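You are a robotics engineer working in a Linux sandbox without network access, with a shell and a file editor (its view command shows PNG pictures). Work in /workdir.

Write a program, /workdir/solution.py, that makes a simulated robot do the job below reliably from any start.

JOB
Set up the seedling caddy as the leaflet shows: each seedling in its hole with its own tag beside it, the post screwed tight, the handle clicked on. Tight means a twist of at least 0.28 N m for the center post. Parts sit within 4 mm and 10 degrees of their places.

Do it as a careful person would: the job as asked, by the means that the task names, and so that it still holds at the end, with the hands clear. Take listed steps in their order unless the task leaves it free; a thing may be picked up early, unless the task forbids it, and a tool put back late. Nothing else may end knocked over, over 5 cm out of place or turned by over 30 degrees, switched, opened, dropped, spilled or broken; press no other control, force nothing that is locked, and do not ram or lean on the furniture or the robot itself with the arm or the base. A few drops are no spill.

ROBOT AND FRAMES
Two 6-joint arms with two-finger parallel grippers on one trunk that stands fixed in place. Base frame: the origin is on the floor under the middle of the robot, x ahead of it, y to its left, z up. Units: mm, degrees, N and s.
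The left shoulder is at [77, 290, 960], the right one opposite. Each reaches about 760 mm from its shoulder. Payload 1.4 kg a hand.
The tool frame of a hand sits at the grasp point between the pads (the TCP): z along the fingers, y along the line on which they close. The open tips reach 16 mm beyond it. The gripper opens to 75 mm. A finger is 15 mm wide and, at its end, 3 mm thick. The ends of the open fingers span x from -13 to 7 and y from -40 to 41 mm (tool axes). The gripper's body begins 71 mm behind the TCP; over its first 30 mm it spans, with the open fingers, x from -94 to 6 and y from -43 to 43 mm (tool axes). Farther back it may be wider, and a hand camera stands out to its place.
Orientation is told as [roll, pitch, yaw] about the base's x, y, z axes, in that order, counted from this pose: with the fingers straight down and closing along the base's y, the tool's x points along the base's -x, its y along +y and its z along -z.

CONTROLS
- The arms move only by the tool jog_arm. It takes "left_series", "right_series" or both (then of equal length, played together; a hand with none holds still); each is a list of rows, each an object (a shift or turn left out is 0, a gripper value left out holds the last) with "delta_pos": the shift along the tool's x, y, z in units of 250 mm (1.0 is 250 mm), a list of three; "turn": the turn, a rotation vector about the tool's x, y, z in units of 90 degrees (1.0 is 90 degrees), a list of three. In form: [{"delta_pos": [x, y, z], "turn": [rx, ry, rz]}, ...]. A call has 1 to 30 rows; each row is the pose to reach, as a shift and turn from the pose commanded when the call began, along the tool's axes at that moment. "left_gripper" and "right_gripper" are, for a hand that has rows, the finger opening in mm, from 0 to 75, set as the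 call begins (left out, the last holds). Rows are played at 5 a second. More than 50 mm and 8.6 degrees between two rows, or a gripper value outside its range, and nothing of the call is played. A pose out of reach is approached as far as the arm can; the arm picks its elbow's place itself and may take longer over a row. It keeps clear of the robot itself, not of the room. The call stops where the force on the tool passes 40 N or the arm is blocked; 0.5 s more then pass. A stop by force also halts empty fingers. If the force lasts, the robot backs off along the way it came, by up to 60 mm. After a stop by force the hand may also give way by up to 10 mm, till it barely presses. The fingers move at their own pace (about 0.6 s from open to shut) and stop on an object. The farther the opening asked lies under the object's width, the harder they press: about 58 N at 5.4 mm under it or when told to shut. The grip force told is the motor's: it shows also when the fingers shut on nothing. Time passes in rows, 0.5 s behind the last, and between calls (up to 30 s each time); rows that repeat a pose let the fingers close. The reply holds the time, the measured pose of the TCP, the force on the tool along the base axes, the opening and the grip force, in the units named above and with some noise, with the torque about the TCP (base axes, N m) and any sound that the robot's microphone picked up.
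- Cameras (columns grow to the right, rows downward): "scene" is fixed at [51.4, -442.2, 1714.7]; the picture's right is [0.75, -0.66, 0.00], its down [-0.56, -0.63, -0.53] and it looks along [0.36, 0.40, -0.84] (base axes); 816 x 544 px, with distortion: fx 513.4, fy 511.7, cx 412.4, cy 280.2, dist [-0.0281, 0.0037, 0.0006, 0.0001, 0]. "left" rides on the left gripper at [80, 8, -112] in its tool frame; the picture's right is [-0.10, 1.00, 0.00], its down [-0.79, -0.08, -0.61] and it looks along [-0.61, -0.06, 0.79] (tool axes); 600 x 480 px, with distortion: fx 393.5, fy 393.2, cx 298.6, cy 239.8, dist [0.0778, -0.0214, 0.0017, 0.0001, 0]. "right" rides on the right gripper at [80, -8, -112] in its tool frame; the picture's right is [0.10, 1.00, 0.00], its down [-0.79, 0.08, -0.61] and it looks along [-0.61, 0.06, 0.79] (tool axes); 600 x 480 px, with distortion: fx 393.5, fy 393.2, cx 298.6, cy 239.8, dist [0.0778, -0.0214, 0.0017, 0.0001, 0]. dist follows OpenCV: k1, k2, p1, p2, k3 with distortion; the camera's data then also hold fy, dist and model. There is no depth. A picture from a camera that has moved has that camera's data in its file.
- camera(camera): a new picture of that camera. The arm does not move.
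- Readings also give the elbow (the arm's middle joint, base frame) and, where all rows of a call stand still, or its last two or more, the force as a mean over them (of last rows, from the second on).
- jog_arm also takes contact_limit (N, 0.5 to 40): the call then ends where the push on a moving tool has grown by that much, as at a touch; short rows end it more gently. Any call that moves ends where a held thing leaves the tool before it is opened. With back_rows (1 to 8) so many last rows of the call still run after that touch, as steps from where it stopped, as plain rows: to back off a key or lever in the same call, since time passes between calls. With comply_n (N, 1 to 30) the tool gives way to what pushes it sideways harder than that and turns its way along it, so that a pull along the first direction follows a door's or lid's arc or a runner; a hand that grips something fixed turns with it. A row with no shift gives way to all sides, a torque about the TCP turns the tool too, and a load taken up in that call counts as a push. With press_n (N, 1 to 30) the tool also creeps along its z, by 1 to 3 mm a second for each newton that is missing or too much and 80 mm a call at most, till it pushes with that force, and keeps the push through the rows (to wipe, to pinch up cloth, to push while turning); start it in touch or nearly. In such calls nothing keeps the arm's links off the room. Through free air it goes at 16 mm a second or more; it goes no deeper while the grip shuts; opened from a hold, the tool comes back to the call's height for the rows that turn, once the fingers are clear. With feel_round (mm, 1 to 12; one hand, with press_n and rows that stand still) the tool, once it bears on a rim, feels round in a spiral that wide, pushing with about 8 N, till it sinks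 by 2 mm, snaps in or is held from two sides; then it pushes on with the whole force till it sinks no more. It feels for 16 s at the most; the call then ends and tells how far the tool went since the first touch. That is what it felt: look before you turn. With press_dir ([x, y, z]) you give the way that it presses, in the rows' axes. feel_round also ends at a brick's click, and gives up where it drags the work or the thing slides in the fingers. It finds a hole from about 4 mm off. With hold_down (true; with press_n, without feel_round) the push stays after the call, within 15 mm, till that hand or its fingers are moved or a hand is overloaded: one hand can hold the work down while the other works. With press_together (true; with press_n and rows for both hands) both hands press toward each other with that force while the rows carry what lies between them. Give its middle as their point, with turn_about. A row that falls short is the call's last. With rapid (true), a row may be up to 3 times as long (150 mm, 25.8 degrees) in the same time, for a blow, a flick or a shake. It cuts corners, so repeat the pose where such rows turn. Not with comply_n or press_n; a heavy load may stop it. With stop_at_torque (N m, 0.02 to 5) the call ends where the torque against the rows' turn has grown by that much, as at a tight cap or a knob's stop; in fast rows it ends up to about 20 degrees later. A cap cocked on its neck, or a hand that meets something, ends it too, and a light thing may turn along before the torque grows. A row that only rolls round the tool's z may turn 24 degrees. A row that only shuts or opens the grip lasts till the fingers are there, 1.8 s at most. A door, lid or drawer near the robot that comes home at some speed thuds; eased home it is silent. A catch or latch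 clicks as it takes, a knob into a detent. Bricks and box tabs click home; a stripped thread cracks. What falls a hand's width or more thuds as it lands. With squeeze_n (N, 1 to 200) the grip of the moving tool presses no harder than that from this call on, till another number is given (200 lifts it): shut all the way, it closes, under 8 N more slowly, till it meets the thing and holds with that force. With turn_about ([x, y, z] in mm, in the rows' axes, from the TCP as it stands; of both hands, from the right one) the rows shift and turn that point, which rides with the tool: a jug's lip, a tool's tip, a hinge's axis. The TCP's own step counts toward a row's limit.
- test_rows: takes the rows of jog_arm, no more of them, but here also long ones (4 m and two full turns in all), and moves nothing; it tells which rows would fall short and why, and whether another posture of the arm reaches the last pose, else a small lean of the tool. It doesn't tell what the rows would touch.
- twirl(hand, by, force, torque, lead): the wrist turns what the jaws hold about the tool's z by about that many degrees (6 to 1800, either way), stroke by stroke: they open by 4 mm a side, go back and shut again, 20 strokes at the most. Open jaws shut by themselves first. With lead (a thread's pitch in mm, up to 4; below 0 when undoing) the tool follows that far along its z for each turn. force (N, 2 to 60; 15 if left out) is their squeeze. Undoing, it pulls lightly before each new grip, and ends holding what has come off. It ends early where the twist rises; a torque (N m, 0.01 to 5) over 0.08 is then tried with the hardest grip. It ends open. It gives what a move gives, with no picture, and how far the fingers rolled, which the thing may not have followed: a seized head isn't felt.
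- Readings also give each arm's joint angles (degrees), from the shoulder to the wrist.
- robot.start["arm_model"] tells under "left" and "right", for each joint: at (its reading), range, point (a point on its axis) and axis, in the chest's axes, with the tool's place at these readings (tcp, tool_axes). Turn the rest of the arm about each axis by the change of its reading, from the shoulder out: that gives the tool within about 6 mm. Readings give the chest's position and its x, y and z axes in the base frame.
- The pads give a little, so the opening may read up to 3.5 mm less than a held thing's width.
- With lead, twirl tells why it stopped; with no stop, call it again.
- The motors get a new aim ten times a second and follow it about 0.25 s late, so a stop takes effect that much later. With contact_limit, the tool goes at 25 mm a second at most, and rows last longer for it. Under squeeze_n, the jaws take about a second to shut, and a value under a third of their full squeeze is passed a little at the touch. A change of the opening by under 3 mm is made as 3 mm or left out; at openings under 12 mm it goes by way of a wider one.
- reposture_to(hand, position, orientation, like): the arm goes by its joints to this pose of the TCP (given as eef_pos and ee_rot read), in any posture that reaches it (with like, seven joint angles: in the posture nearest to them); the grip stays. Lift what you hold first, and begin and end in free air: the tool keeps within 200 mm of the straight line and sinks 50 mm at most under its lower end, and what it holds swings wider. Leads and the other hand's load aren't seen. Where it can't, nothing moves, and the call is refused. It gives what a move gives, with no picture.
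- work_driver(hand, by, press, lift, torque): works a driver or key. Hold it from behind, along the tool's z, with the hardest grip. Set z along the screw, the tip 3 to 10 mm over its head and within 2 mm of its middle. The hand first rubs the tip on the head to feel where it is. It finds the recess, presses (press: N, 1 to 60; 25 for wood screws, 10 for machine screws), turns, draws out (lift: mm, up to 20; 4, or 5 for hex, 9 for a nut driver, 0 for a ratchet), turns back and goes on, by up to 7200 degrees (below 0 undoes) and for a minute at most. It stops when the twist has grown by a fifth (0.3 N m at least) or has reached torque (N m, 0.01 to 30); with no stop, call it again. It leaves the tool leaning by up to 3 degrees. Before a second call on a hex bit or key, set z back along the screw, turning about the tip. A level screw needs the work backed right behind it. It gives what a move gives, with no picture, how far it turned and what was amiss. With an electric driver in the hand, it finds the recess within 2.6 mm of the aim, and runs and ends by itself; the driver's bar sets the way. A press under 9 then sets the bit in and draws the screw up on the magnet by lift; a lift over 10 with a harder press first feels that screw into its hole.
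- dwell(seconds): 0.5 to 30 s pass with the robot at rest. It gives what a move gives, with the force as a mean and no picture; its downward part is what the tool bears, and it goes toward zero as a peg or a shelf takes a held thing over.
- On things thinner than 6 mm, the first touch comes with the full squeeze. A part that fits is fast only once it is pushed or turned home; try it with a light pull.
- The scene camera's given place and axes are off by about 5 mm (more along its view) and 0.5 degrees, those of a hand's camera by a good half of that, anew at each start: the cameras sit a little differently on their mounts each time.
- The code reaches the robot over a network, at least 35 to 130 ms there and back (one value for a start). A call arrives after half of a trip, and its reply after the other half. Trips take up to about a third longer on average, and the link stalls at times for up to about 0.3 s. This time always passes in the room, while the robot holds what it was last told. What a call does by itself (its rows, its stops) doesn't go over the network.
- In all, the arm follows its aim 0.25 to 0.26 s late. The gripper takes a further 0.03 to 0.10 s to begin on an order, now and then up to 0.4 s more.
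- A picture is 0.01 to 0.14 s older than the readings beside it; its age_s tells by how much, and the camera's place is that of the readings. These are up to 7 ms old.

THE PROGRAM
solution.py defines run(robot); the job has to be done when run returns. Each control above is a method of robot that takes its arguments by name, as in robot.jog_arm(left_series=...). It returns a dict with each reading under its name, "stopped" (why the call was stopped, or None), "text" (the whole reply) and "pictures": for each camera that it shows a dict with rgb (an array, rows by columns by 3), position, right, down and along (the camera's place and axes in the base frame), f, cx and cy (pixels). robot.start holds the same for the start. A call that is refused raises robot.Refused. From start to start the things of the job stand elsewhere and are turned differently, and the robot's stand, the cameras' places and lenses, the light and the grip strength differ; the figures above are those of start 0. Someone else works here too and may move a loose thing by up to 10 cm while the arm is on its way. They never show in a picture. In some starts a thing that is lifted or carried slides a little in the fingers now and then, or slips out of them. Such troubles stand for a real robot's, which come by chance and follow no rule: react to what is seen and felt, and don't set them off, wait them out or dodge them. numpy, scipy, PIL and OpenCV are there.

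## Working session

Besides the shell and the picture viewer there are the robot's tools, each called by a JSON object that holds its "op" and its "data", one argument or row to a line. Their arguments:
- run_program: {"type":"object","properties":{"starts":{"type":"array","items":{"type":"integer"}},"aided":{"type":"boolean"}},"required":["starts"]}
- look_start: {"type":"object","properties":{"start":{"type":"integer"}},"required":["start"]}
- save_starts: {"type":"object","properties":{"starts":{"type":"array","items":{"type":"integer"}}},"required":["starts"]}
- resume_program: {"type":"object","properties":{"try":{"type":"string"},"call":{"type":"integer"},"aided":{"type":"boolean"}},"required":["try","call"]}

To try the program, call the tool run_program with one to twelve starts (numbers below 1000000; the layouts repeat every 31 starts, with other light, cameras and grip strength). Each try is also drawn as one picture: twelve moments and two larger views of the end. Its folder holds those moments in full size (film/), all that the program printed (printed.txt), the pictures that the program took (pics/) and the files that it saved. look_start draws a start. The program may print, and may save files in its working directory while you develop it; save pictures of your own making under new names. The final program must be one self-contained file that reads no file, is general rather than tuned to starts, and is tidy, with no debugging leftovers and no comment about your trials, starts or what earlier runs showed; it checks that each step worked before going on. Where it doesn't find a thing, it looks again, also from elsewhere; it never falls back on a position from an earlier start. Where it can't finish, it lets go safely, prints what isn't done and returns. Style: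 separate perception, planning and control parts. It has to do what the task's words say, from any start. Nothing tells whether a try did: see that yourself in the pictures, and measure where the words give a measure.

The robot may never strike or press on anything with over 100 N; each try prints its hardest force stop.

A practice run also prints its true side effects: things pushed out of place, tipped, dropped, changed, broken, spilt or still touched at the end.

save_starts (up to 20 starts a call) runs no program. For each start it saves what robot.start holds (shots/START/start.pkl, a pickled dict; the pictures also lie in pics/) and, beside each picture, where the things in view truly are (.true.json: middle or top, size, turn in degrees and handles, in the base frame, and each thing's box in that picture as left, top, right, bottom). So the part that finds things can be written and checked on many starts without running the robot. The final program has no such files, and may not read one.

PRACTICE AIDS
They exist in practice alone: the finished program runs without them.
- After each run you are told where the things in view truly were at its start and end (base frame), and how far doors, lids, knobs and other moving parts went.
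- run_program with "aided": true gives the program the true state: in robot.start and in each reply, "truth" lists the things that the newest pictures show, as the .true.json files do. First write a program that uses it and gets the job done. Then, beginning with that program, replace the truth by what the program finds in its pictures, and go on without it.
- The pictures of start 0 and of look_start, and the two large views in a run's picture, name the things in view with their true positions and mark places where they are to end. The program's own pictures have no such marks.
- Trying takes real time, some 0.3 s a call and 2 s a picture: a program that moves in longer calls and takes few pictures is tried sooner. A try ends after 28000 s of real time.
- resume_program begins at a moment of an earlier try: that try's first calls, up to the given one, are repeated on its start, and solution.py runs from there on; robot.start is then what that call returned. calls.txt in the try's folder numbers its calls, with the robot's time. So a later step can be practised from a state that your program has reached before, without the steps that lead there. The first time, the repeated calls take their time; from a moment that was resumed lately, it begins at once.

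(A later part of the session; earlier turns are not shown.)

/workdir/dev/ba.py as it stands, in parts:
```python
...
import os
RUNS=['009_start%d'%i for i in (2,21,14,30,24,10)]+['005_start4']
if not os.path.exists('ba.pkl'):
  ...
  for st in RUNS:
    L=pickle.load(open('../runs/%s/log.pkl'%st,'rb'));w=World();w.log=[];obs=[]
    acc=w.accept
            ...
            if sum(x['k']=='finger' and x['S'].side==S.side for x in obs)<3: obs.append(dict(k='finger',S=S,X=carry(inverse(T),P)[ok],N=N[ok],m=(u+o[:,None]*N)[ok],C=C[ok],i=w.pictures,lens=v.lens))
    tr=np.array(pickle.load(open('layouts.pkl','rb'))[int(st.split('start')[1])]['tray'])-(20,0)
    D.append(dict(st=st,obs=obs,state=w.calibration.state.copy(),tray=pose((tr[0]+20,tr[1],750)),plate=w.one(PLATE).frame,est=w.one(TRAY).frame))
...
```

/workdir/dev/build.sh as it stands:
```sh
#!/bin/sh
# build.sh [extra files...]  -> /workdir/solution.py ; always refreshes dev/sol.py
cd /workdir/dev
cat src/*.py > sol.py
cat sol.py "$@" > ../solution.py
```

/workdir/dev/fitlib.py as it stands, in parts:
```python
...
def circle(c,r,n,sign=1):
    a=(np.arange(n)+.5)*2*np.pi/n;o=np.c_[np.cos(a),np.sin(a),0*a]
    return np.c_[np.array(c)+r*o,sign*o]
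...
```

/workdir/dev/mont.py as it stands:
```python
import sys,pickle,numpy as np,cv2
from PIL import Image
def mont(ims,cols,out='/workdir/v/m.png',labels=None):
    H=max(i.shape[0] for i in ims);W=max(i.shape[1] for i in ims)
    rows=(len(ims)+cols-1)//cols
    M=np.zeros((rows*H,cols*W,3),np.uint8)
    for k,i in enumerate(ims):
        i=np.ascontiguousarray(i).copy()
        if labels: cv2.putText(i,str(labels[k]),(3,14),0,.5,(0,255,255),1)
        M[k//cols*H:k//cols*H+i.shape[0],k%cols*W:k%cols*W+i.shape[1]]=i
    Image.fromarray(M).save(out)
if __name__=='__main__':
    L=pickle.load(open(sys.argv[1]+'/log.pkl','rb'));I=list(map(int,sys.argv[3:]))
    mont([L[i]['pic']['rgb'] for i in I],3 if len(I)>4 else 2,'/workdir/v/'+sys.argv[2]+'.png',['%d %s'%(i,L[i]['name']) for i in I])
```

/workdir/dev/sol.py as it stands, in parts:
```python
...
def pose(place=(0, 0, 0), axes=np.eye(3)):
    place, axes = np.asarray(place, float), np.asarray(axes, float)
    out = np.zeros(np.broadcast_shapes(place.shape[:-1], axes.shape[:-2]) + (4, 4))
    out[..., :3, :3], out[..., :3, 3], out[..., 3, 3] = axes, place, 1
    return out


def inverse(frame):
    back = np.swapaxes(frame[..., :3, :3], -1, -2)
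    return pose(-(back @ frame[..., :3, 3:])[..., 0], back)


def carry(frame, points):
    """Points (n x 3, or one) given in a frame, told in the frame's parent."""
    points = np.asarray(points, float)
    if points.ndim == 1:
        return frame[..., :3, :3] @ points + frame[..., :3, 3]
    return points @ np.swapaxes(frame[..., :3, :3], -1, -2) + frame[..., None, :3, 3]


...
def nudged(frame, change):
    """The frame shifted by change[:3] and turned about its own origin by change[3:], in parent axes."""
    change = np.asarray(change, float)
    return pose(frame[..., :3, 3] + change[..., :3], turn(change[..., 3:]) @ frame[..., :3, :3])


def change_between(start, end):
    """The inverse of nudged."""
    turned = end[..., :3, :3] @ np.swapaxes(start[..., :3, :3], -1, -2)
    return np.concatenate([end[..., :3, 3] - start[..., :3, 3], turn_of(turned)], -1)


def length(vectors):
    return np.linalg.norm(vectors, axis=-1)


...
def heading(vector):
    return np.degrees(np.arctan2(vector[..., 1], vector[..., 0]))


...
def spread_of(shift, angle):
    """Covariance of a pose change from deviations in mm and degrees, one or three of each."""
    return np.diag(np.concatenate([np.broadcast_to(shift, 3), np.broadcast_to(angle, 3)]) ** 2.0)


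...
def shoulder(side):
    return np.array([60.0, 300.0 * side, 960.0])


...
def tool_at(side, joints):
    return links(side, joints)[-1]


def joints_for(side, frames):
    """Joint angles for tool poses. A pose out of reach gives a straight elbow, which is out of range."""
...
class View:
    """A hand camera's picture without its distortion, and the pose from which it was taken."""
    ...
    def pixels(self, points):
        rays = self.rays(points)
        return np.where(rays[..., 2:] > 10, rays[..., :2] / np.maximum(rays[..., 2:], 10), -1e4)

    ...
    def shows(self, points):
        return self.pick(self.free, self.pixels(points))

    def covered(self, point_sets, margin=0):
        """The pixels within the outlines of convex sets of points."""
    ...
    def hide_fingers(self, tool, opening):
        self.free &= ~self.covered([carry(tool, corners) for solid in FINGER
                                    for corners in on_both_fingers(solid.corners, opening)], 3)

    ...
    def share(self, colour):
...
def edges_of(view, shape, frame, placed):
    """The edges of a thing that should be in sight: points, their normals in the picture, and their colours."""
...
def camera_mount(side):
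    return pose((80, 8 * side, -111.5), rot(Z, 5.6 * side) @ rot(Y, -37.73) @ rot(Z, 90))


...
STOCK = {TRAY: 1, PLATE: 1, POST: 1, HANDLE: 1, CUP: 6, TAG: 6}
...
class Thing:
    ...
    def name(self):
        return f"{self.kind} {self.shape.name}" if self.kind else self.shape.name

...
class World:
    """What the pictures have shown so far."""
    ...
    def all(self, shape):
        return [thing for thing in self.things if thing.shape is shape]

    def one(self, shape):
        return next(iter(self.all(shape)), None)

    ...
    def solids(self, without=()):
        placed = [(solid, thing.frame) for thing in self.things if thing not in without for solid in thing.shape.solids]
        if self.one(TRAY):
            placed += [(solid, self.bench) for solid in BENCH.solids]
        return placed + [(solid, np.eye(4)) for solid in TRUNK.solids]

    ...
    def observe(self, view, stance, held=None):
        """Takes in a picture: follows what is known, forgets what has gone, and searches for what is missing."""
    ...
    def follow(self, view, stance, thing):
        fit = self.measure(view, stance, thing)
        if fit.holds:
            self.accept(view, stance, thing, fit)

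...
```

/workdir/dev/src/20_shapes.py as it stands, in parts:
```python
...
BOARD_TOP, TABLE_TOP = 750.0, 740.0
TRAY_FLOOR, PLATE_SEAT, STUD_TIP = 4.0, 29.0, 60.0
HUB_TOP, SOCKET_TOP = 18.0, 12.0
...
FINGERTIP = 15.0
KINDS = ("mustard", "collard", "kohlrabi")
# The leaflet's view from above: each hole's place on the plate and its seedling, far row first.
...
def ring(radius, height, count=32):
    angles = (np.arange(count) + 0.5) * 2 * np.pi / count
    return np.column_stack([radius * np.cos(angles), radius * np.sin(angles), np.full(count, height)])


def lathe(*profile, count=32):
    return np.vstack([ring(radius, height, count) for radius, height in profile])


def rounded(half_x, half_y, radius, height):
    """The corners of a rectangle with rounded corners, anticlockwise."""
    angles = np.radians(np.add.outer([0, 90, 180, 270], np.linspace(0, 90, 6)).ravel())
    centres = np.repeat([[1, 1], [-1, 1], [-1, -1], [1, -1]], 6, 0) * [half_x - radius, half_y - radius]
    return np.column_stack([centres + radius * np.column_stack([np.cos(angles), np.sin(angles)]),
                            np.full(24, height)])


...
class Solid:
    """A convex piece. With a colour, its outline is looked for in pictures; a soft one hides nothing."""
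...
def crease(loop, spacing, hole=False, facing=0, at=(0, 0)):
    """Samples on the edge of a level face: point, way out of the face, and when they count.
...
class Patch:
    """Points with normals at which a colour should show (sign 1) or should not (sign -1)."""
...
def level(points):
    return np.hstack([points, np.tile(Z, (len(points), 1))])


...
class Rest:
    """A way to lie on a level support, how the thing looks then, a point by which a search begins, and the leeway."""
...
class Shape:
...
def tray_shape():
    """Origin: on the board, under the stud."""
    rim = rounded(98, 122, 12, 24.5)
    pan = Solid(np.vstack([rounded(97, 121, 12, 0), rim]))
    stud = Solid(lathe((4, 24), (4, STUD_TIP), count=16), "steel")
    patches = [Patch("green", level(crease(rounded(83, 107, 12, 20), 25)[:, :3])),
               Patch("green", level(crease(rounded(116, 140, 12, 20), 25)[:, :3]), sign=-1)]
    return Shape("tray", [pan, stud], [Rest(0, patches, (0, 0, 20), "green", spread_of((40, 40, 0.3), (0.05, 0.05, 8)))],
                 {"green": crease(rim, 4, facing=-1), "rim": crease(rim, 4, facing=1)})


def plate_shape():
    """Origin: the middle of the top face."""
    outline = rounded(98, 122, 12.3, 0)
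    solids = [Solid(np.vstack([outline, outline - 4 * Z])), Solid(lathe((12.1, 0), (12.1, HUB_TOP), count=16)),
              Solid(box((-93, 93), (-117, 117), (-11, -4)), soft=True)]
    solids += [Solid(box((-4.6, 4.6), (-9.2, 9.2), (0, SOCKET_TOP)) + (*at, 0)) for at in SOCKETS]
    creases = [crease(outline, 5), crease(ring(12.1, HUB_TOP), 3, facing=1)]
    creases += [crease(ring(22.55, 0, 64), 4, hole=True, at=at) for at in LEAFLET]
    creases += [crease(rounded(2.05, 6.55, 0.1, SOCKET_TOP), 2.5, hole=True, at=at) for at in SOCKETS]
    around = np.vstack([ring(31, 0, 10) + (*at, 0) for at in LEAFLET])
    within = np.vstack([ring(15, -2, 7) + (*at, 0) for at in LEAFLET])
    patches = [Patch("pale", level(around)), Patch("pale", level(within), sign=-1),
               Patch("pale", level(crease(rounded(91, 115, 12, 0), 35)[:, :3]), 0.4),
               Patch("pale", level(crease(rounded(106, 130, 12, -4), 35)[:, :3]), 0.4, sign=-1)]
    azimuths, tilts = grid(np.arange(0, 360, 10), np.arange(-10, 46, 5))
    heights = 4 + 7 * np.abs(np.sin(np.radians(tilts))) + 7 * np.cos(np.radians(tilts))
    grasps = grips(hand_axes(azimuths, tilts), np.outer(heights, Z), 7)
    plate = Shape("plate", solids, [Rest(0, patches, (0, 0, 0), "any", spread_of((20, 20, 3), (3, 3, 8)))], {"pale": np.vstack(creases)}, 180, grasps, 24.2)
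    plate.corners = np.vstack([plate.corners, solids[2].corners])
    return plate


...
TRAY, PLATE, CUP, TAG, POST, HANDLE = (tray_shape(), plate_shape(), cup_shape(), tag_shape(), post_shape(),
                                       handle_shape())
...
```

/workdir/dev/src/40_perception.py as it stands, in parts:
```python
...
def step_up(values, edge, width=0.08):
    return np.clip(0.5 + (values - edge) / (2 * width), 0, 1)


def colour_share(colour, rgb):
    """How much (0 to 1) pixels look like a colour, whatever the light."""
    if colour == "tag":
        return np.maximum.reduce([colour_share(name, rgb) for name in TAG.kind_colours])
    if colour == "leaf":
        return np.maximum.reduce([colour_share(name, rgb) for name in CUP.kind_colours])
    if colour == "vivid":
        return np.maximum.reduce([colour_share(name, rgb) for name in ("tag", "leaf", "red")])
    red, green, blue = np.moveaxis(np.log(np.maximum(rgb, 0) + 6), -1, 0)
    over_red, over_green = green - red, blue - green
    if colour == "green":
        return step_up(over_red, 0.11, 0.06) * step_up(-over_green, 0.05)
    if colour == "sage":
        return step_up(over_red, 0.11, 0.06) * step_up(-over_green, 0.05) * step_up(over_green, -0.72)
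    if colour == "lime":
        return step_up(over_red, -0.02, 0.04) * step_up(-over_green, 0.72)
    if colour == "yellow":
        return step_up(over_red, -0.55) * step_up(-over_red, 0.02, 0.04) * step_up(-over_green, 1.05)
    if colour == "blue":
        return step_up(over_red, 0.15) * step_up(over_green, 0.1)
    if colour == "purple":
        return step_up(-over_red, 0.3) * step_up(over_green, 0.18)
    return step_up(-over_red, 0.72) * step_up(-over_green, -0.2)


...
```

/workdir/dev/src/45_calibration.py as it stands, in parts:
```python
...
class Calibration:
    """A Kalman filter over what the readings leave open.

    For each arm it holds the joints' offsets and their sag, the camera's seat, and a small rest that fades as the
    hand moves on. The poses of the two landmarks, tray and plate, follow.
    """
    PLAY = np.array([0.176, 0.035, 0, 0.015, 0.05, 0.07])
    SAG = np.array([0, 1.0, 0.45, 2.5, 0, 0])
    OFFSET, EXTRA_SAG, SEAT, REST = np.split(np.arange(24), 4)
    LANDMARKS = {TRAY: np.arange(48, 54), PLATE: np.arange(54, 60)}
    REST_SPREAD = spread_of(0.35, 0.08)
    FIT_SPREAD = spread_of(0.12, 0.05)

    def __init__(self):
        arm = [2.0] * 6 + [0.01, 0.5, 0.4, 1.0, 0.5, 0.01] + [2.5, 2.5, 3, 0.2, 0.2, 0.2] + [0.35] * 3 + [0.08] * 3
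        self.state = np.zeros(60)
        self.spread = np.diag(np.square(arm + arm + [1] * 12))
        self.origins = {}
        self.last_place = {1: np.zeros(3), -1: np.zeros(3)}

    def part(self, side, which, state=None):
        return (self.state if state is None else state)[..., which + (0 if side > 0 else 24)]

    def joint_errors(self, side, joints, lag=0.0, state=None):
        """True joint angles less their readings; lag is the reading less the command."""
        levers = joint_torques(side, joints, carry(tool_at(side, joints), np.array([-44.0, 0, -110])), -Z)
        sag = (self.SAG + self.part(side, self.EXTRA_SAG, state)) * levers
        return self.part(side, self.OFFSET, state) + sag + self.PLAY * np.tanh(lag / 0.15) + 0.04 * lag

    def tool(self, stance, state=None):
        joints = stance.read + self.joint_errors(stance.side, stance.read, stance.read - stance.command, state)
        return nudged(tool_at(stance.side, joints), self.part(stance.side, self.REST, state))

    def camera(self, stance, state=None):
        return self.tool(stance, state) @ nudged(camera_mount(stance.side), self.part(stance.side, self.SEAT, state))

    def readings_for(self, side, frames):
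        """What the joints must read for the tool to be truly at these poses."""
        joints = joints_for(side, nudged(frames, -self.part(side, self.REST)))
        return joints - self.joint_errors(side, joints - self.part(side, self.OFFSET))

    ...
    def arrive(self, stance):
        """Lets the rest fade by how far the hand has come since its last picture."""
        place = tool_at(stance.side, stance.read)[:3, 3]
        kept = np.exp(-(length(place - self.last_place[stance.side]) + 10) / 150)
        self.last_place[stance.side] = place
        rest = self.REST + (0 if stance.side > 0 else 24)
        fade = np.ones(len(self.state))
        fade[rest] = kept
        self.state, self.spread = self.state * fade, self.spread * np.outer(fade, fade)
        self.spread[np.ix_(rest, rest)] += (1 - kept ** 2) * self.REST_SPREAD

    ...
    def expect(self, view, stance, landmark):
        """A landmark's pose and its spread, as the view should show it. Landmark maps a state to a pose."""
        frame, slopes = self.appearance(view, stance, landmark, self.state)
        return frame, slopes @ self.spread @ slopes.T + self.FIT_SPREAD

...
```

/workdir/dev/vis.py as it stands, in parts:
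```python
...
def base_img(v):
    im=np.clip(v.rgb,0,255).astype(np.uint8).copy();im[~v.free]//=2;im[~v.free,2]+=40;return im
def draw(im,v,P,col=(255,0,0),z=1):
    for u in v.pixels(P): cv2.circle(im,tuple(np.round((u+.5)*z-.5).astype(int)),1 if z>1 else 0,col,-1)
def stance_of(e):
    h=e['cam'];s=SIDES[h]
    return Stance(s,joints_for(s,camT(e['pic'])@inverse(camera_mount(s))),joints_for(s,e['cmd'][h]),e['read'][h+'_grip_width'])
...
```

```bash
cd /workdir/dev; python3 - <<'E'
p='src/45_calibration.py';s=open(p).read()
a=s.index('    """A Kalman');b=s.index('    def joint_errors')
s=s[:a]+'''    """A Kalman filter over what the readings leave open.

    For each arm it holds the joints' offsets and their sag, the pose of the shoulder, the camera's seat, and a small
    rest that fades as the hand moves on. The poses of the two landmarks, tray and plate, follow.
    """
    PLAY = np.array([0.15, 0.01, 0.005, 0.03, 0.06, 0.03])
    ARM_MEAN = [0] * 6 + [0, 1.4, 0.3, 4.9, 7, 0] + [0, 0, -3.8, 0, -1, 0] + [0] * 12
    ARM_SPREAD = ([1, 1, 1, 3, 2, 2.5] + [0.01, 0.3, 0.2, 0.6, 1, 0.01] + [13, 4, 4, 0.15, 0.2, 0.01]
                  + [2.5, 2.5, 3, 0.2, 0.2, 0.2] + [0.35] * 3 + [0.08] * 3)
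    OFFSET, SAG, SHOULDER, SEAT, REST = np.split(np.arange(30), 5)
    LANDMARKS = {TRAY: np.arange(60, 66), PLATE: np.arange(66, 72)}
    FIT_SPREAD = spread_of(0.15, 0.06)

    def __init__(self):
        self.state = np.array(2 * self.ARM_MEAN + [0] * 12, float)
        self.spread = np.diag(np.square(2 * self.ARM_SPREAD + [1] * 12))
        self.origins = {}
        self.last_place = {1: np.zeros(3), -1: np.zeros(3)}

    def part(self, side, which, state=None):
        return (self.state if state is None else state)[..., which + 30 * (side < 0)]

    def stand(self, side, state=None):
        """How the whole arm is displaced."""
        return nudged(pose(shoulder(side)), self.part(side, self.SHOULDER, state)) @ pose(-shoulder(side))

'''+s[b:]
s=s.replace("sag = (self.SAG + self.part(side, self.EXTRA_SAG, state)) * levers","sag = self.part(side, self.SAG, state) * levers")
s=s.replace("        return nudged(tool_at(stance.side, joints), self.part(stance.side, self.REST, state))","        return nudged(self.stand(stance.side, state) @ tool_at(stance.side, joints), self.part(stance.side, self.REST, state))")
s=s.replace("joints_for(side, nudged(frames, -self.part(side, self.REST)))","joints_for(side, inverse(self.stand(side)) @ nudged(frames, -self.part(side, self.REST)))")
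s=s.replace("self.REST + (0 if stance.side > 0 else 24)","self.REST + 30 * (stance.side < 0)").replace("(1 - kept ** 2) * self.REST_SPREAD","(1 - kept ** 2) * np.diag(np.square(self.ARM_SPREAD[-6:]))")
open(p,'w').write(s)
p='src/20_shapes.py';s=open(p).read()
a=s.index('    rim = rounded(98');b=s.index('def plate_shape')
s=s[:a]+'''    pan = Solid(np.vstack([rounded(97, 121, 12, 0), rounded(97.6, 121.5, 12, 24.7)]))
    stud = Solid(lathe((3.8, 25), (3.8, STUD_TIP - 1), (3.2, STUD_TIP), count=16), "steel")
    patches = [Patch("green", level(crease(rounded(83, 107, 12, 20), 25)[:, :3])),
               Patch("green", level(crease(rounded(116, 140, 12, 20), 25)[:, :3]), sign=-1)]
    rest = Rest(0, patches, (0, 0, 20), "green", spread_of((40, 40, 0.3), (0.05, 0.05, 8)))
    creases = {"green": crease(rounded(97.85, 121.75, 12, 24.7), 4, facing=-1),
               "rim": crease(rounded(97.4, 121.3, 12, 24.7), 4, facing=1)}
    return Shape("tray", [pan, stud], [rest], creases)


'''+s[b:]
s=s.replace("4.0, 29.0, 60.0","4.0, 29.0, 59.0")
open(p,'w').write(s)
E
./build.sh; cat > t3.py <<'E'
from vis import *
for k in (CUP,TAG,POST,HANDLE): del STOCK[k]
LAY=pickle.load(open('layouts.pkl','rb'));out={}
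for st in ['009_start%d'%i for i in (2,21,14,30,24,10)]+['005_start4']:
    L=[e for e in pickle.load(open('../runs/%s/log.pkl'%st,'rb')) if e['cam']!='scene'];w=World();w.log=[];msg=[];acc=w.accept
    def accept(v,S,t,f):
        ex,sp=w.calibration.expect(v,S,functools.partial(w.calibration.landmark,t.shape));d=change_between(ex,f.frame);msg.append('%s%.0f'%(t.name[0],d@np.linalg.solve(sp,d)));acc(v,S,t,f)
    w.accept=accept
    for e in L: w.observe(View(e['pic']),stance_of(e));msg.append('|')
    print(st,w.one(TRAY).frame[:3,3]-(*LAY[int(st.split('start')[1])]['tray'],750),w.one(PLATE).frame[:3,3]-w.one(TRAY).frame[:3,3],heading(w.one(TRAY).frame[:3,0]).round(2),' '.join(msg))
    T=pose((*LAY[int(st.split('start')[1])]['tray'],750))@inverse(w.bench);out[st]=[T@w.calibration.camera(stance_of(e)) for e in L]
pickle.dump(out,open('cams.pkl','wb'))
E
python3 t3.py
```

```text
009_start2 [-7.82  2.7   0.01] [ -0.8  303.86  10.67] 0.16 t2 | | t5 | t2 | t3 | t1 p0 | t0 p2 | p2 | t1 p4 | t1 p0 | p2 | p4 | t0 p2 | t3 p0 | t3 p1 | t11 | | t5 p1 | t0 | t1 |
009_start21 [ 4.51  2.83 -0.02] [ 27.99 285.19  10.57] 0.38 t1 p0 | t2 | t5 p2 | t4 p0 | t2 | t2 p2 | p1 | t1 p2 | t3 p3 | p5 | t3 p1 | t11 p1 | t1 | | t1 p2 | t1 | t3 |
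009_start14 [-4.62 -4.52  0.01] [ 34.04 265.59  10.2 ] -0.42 t0 p0 | | t2 p0 | t1 p0 | t1 p1 | t1 p1 | t2 p2 | p3 | t2 p2 | t5 p2 | p1 | p5 | t1 p0 | t2 p1 | t2 | t17 p3 | t3 | t2 p0 | t4 | t1 |
009_start30 [ 4.37 -0.75 -0.01] [ 30.58 284.84  10.62] -0.09 t1 p0 | t1 | t2 p0 | t3 p0 | t2 | t1 p1 | t1 p1 | p2 | t3 p2 | t7 p3 | p1 | p3 | t1 p2 | t1 p1 | t2 p1 | t1 | | t3 p4 | t0 | t1 | | t1 |
009_start24 [14.    0.96 -0.03] [ 30.45 284.95  10.59] -0.08 t2 | | t3 | t6 p0 | t6 | t1 p2 | t5 p5 | p2 | t0 p0 | t2 p1 | p4 | p7 | t3 p0 | t12 p1 | t9 p1 | t9 | | t20 p4 | t24 | t0 | |
009_start10 [-13.67   1.16   0.05] [ 41.64 383.24   6.76] 0.15 t2 | | t5 | t4 | t4 | p3 | p3 | t3 p9 | p4 | p2 | t2 p1 | t3 p2 | t4 | | t2 | t0 | t1 |
005_start4 [-2.06  2.84 -0.  ] [ 72.63 338.98  10.35] 0.28 t1 | t3 | t5 | t4 | t11 | t2 p0 | p5 | p1 | p3 | p1 | p2 | p6 | p7 | p8 | p5 | t0 p6 | p11 | p6 | p3 | p1 | p0 | p4 | t1 | t2 | | | t0 | t1 | t5 | t7 p3 | t0 p0 | t0 p0 | t0 p2 |
```

```bash
cd /workdir/dev; sed -i 's/12, 24\.7)/12, 25.1)/g; s/4.0, 29.0, 59.0/4.0, 29.0, 59.4/; s/lathe((3.8, 25),/lathe((3.8, 25.4),/' src/20_shapes.py; ./build.sh; python3 t3.py >/dev/null; cat > t4.py <<'E'
from vis import *
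cams=pickle.load(open('cams.pkl','rb'));S={k:[] for k in ('mustard','collard','kohlrabi','back','post','handle')};crops=[]
for st,C in cams.items():
    if '005' in st: continue
    L=pickle.load(open('../runs/%s/log.pkl'%st,'rb'))
    for e,c in zip(L,C):
        v=View(e['pic']);v.frame=c;s=stance_of(e);v.hide_fingers(c@inverse(camera_mount(s.side)),75);v.free[:]=cv2.erode(v.free.astype(np.uint8),np.ones((21,21)))>0
        m=np.zeros(v.free.shape,bool)
        for t in e['truth']:
            if t['name'].endswith('tag'):
                F=pose((*t['centre'][:2],750));k=t['name'].split()[0]
                h=v.covered([carry(F,TAG.solids[0].corners)]);m|=v.covered([carry(F,x.corners) for x in TAG.solids],5)
                h=(cv2.erode(h.astype(np.uint8),np.ones((5,5)))>0)&v.free
                if e['name'] in('survey','tag','start') and s.side<0 and h.sum()>30: S[k].append(v.rgb[h][::5])
                if e['name']=='tag' and v.shows(carry(F,40*Z)):
                    u=v.pixels(carry(F,35*Z)).astype(int);im=base_img(v);draw(im,v,edges_of(v,TAG,F,[])[0],(0,255,255));crops.append(cv2.resize(cv2.getRectSubPix(im,(110,80),tuple(map(float,u))),None,fx=2.7,fy=2.7,interpolation=cv2.INTER_CUBIC))
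            elif 'board' not in t['name'] and 'plate' not in t['name']: m|=v.covered([ring(60,0)+t['centre'],ring(45,50)+t['centre'],ring(40,-40)+t['centre']],4)
        b=v.free&~m&v.covered([np.array([(x,y,745.) for x in (200,620) for y in (-600,600)])])&(v.share('green')<.5)
        S['back'].append(v.rgb[b][::150])
im=np.full((800,800,3),255,np.uint8)
for k,col in (('back',(150,150,150)),('mustard',(220,170,0)),('collard',(0,0,255)),('kohlrabi',(200,0,200))):
    l=np.log(np.maximum(np.vstack(S[k]),0)+6);a=l[:,1]-l[:,0];b=l[:,2]-l[:,1]
    im[np.clip(250-b*200,0,799).astype(int),np.clip(400+a*330,0,799).astype(int)]=col
for t in np.arange(-2.5,1.3,.25):
    cv2.putText(im,'%.2f'%t,(0,int(250-t*200)),0,.4,(0,0,0));cv2.putText(im,'%.2f'%t,(int(400+t*330)-12,795),0,.4,(0,0,0));im[np.clip(int(250-t*200),0,799),::6]=0;im[::6,np.clip(int(400+t*330),0,799)]=0
mont(crops[:30],6,'/workdir/v/m2.png');mont([im],1)
E
python3 t4.py
```

```text
(no output)
```

View /workdir/v/m.png

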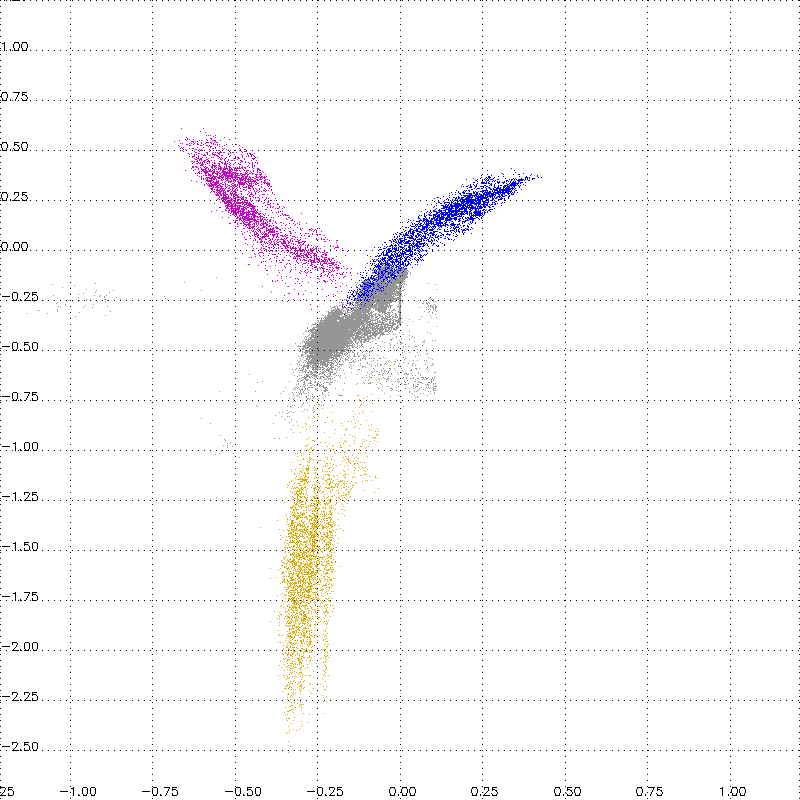

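View /workdir/v/m2.png

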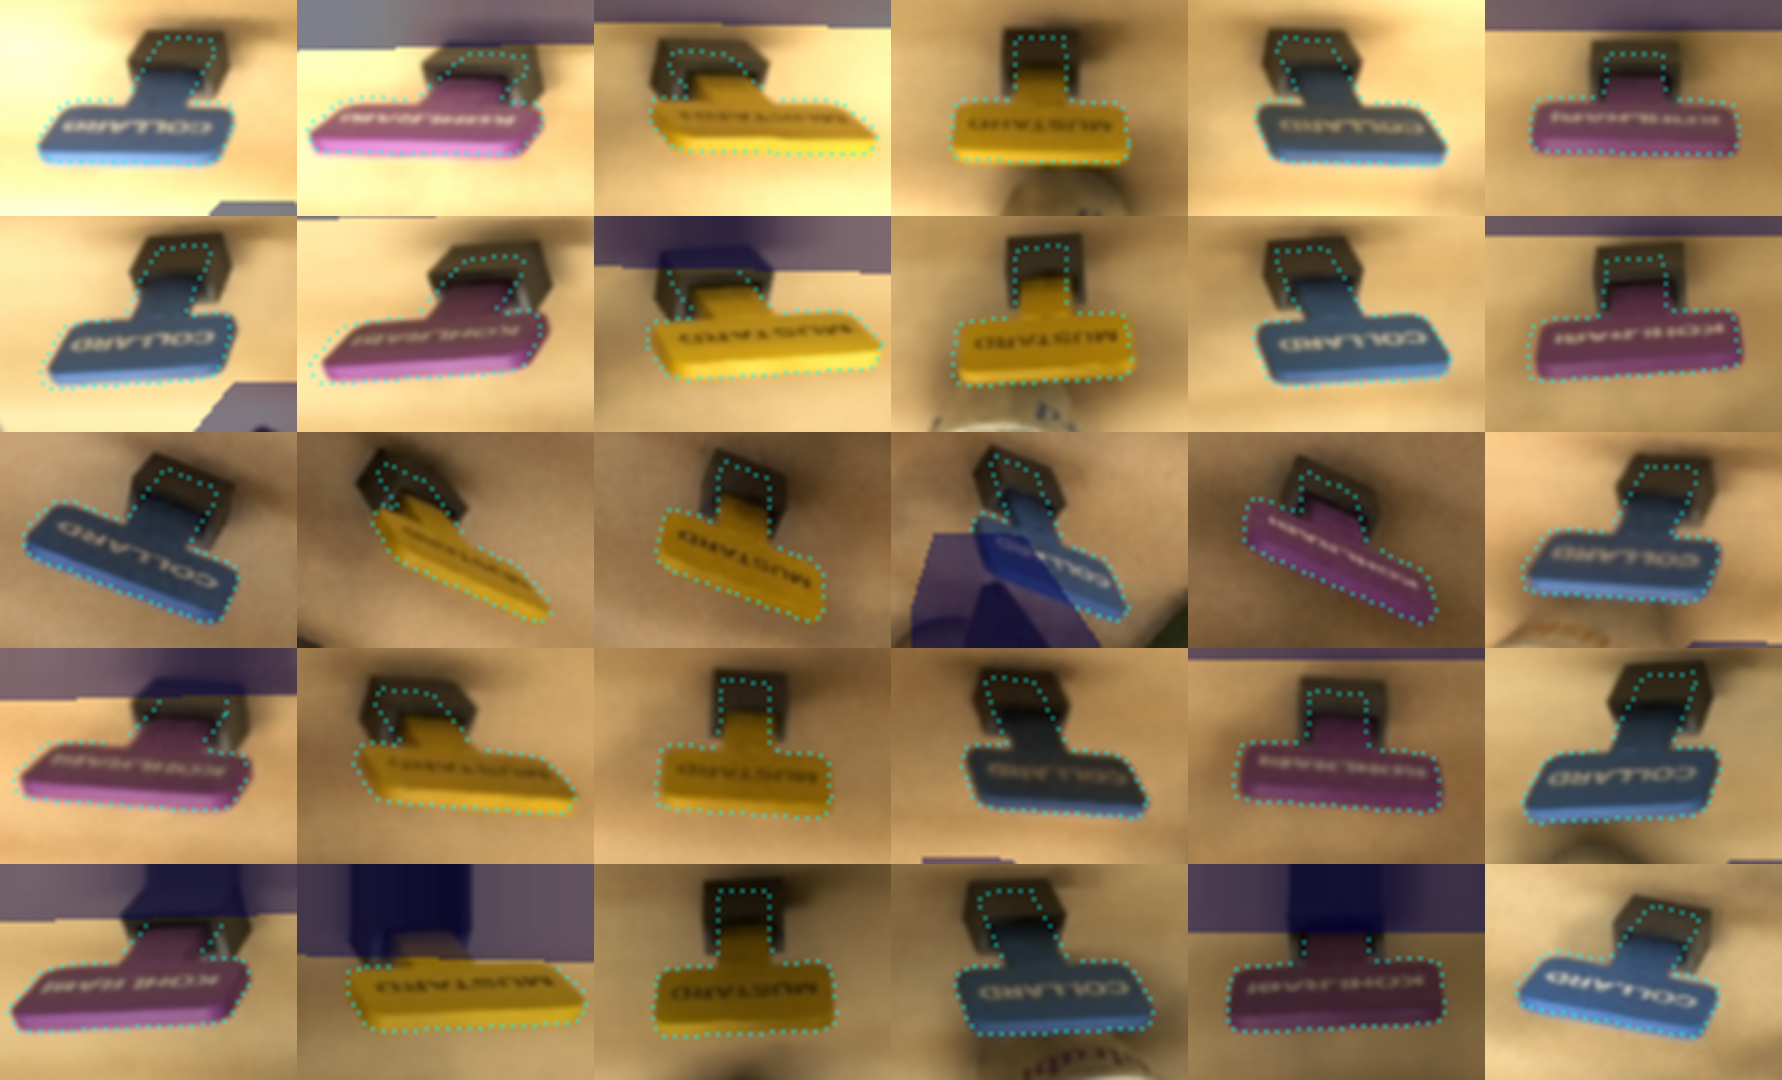

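```bash
cd /workdir/dev; python3 - <<'E'
p='src/40_perception.py';s=open(p).read()
s=s.replace("return step_up(over_red, 0.15) * step_up(over_green, 0.1)","return step_up(over_red + over_green, -0.05, 0.3) * step_up(over_green, -0.25) * step_up(-red, -5.1) * step_up(over_red, -0.15)")
s=s.replace("step_up(-over_red, 0.3) * step_up(over_green, 0.18)","step_up(-over_red, 0.27) * step_up(over_green, -0.08)")
s=s.replace("step_up(-over_green, 1.05)","step_up(-over_green, 0.95, 0.15)").replace("step_up(-over_red, 0.72) * step_up(-over_green, -0.2)","step_up(-over_red, 0.72) * step_up(-over_green, -0.1)")
open(p,'w').write(s)
E
./build.sh; cat > t4.py <<'E'
from vis import *
cams=pickle.load(open('cams.pkl','rb'));crops=[]
for st,C in cams.items():
    if '005' in st: continue
    L=pickle.load(open('../runs/%s/log.pkl'%st,'rb'));n=0
    for e,c in zip(L,C):
        v=View(e['pic']);v.frame=c;s=stance_of(e);v.hide_fingers(c@inverse(camera_mount(s.side)),75)
        for t in e['truth']:
            if t['name'].endswith('seedling') and e['name'] in('cup','lying') and t['tilt']<5 and n<3:
                F=pose((*t['centre'][:2],750))
                if not v.shows(carry(F,lathe((28,47),(20,0),count=8))).all():continue
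                n+=1;u=v.pixels(carry(F,35*Z));z=3.2*length(v.eye-F[:3,3])/280;A=np.array([[z,0,180-z*u[0]],[0,z,200-z*u[1]]])
                im=cv2.warpAffine(base_img(v),A,(360,400),flags=cv2.INTER_CUBIC)
                for P,col in ((ring(25.3,47,40),(0,255,255)),(ring(22.5,47,40),(255,0,0)),(ring(18,0,30),(0,255,255))):
                    for p in v.pixels(carry(F,P)): cv2.circle(im,tuple(np.round(A@np.r_[p,1]).astype(int)),1,col,-1)
                crops.append(im)
mont(crops[:15],5)
E
python3 t4.py
```

```text
(no output)
```

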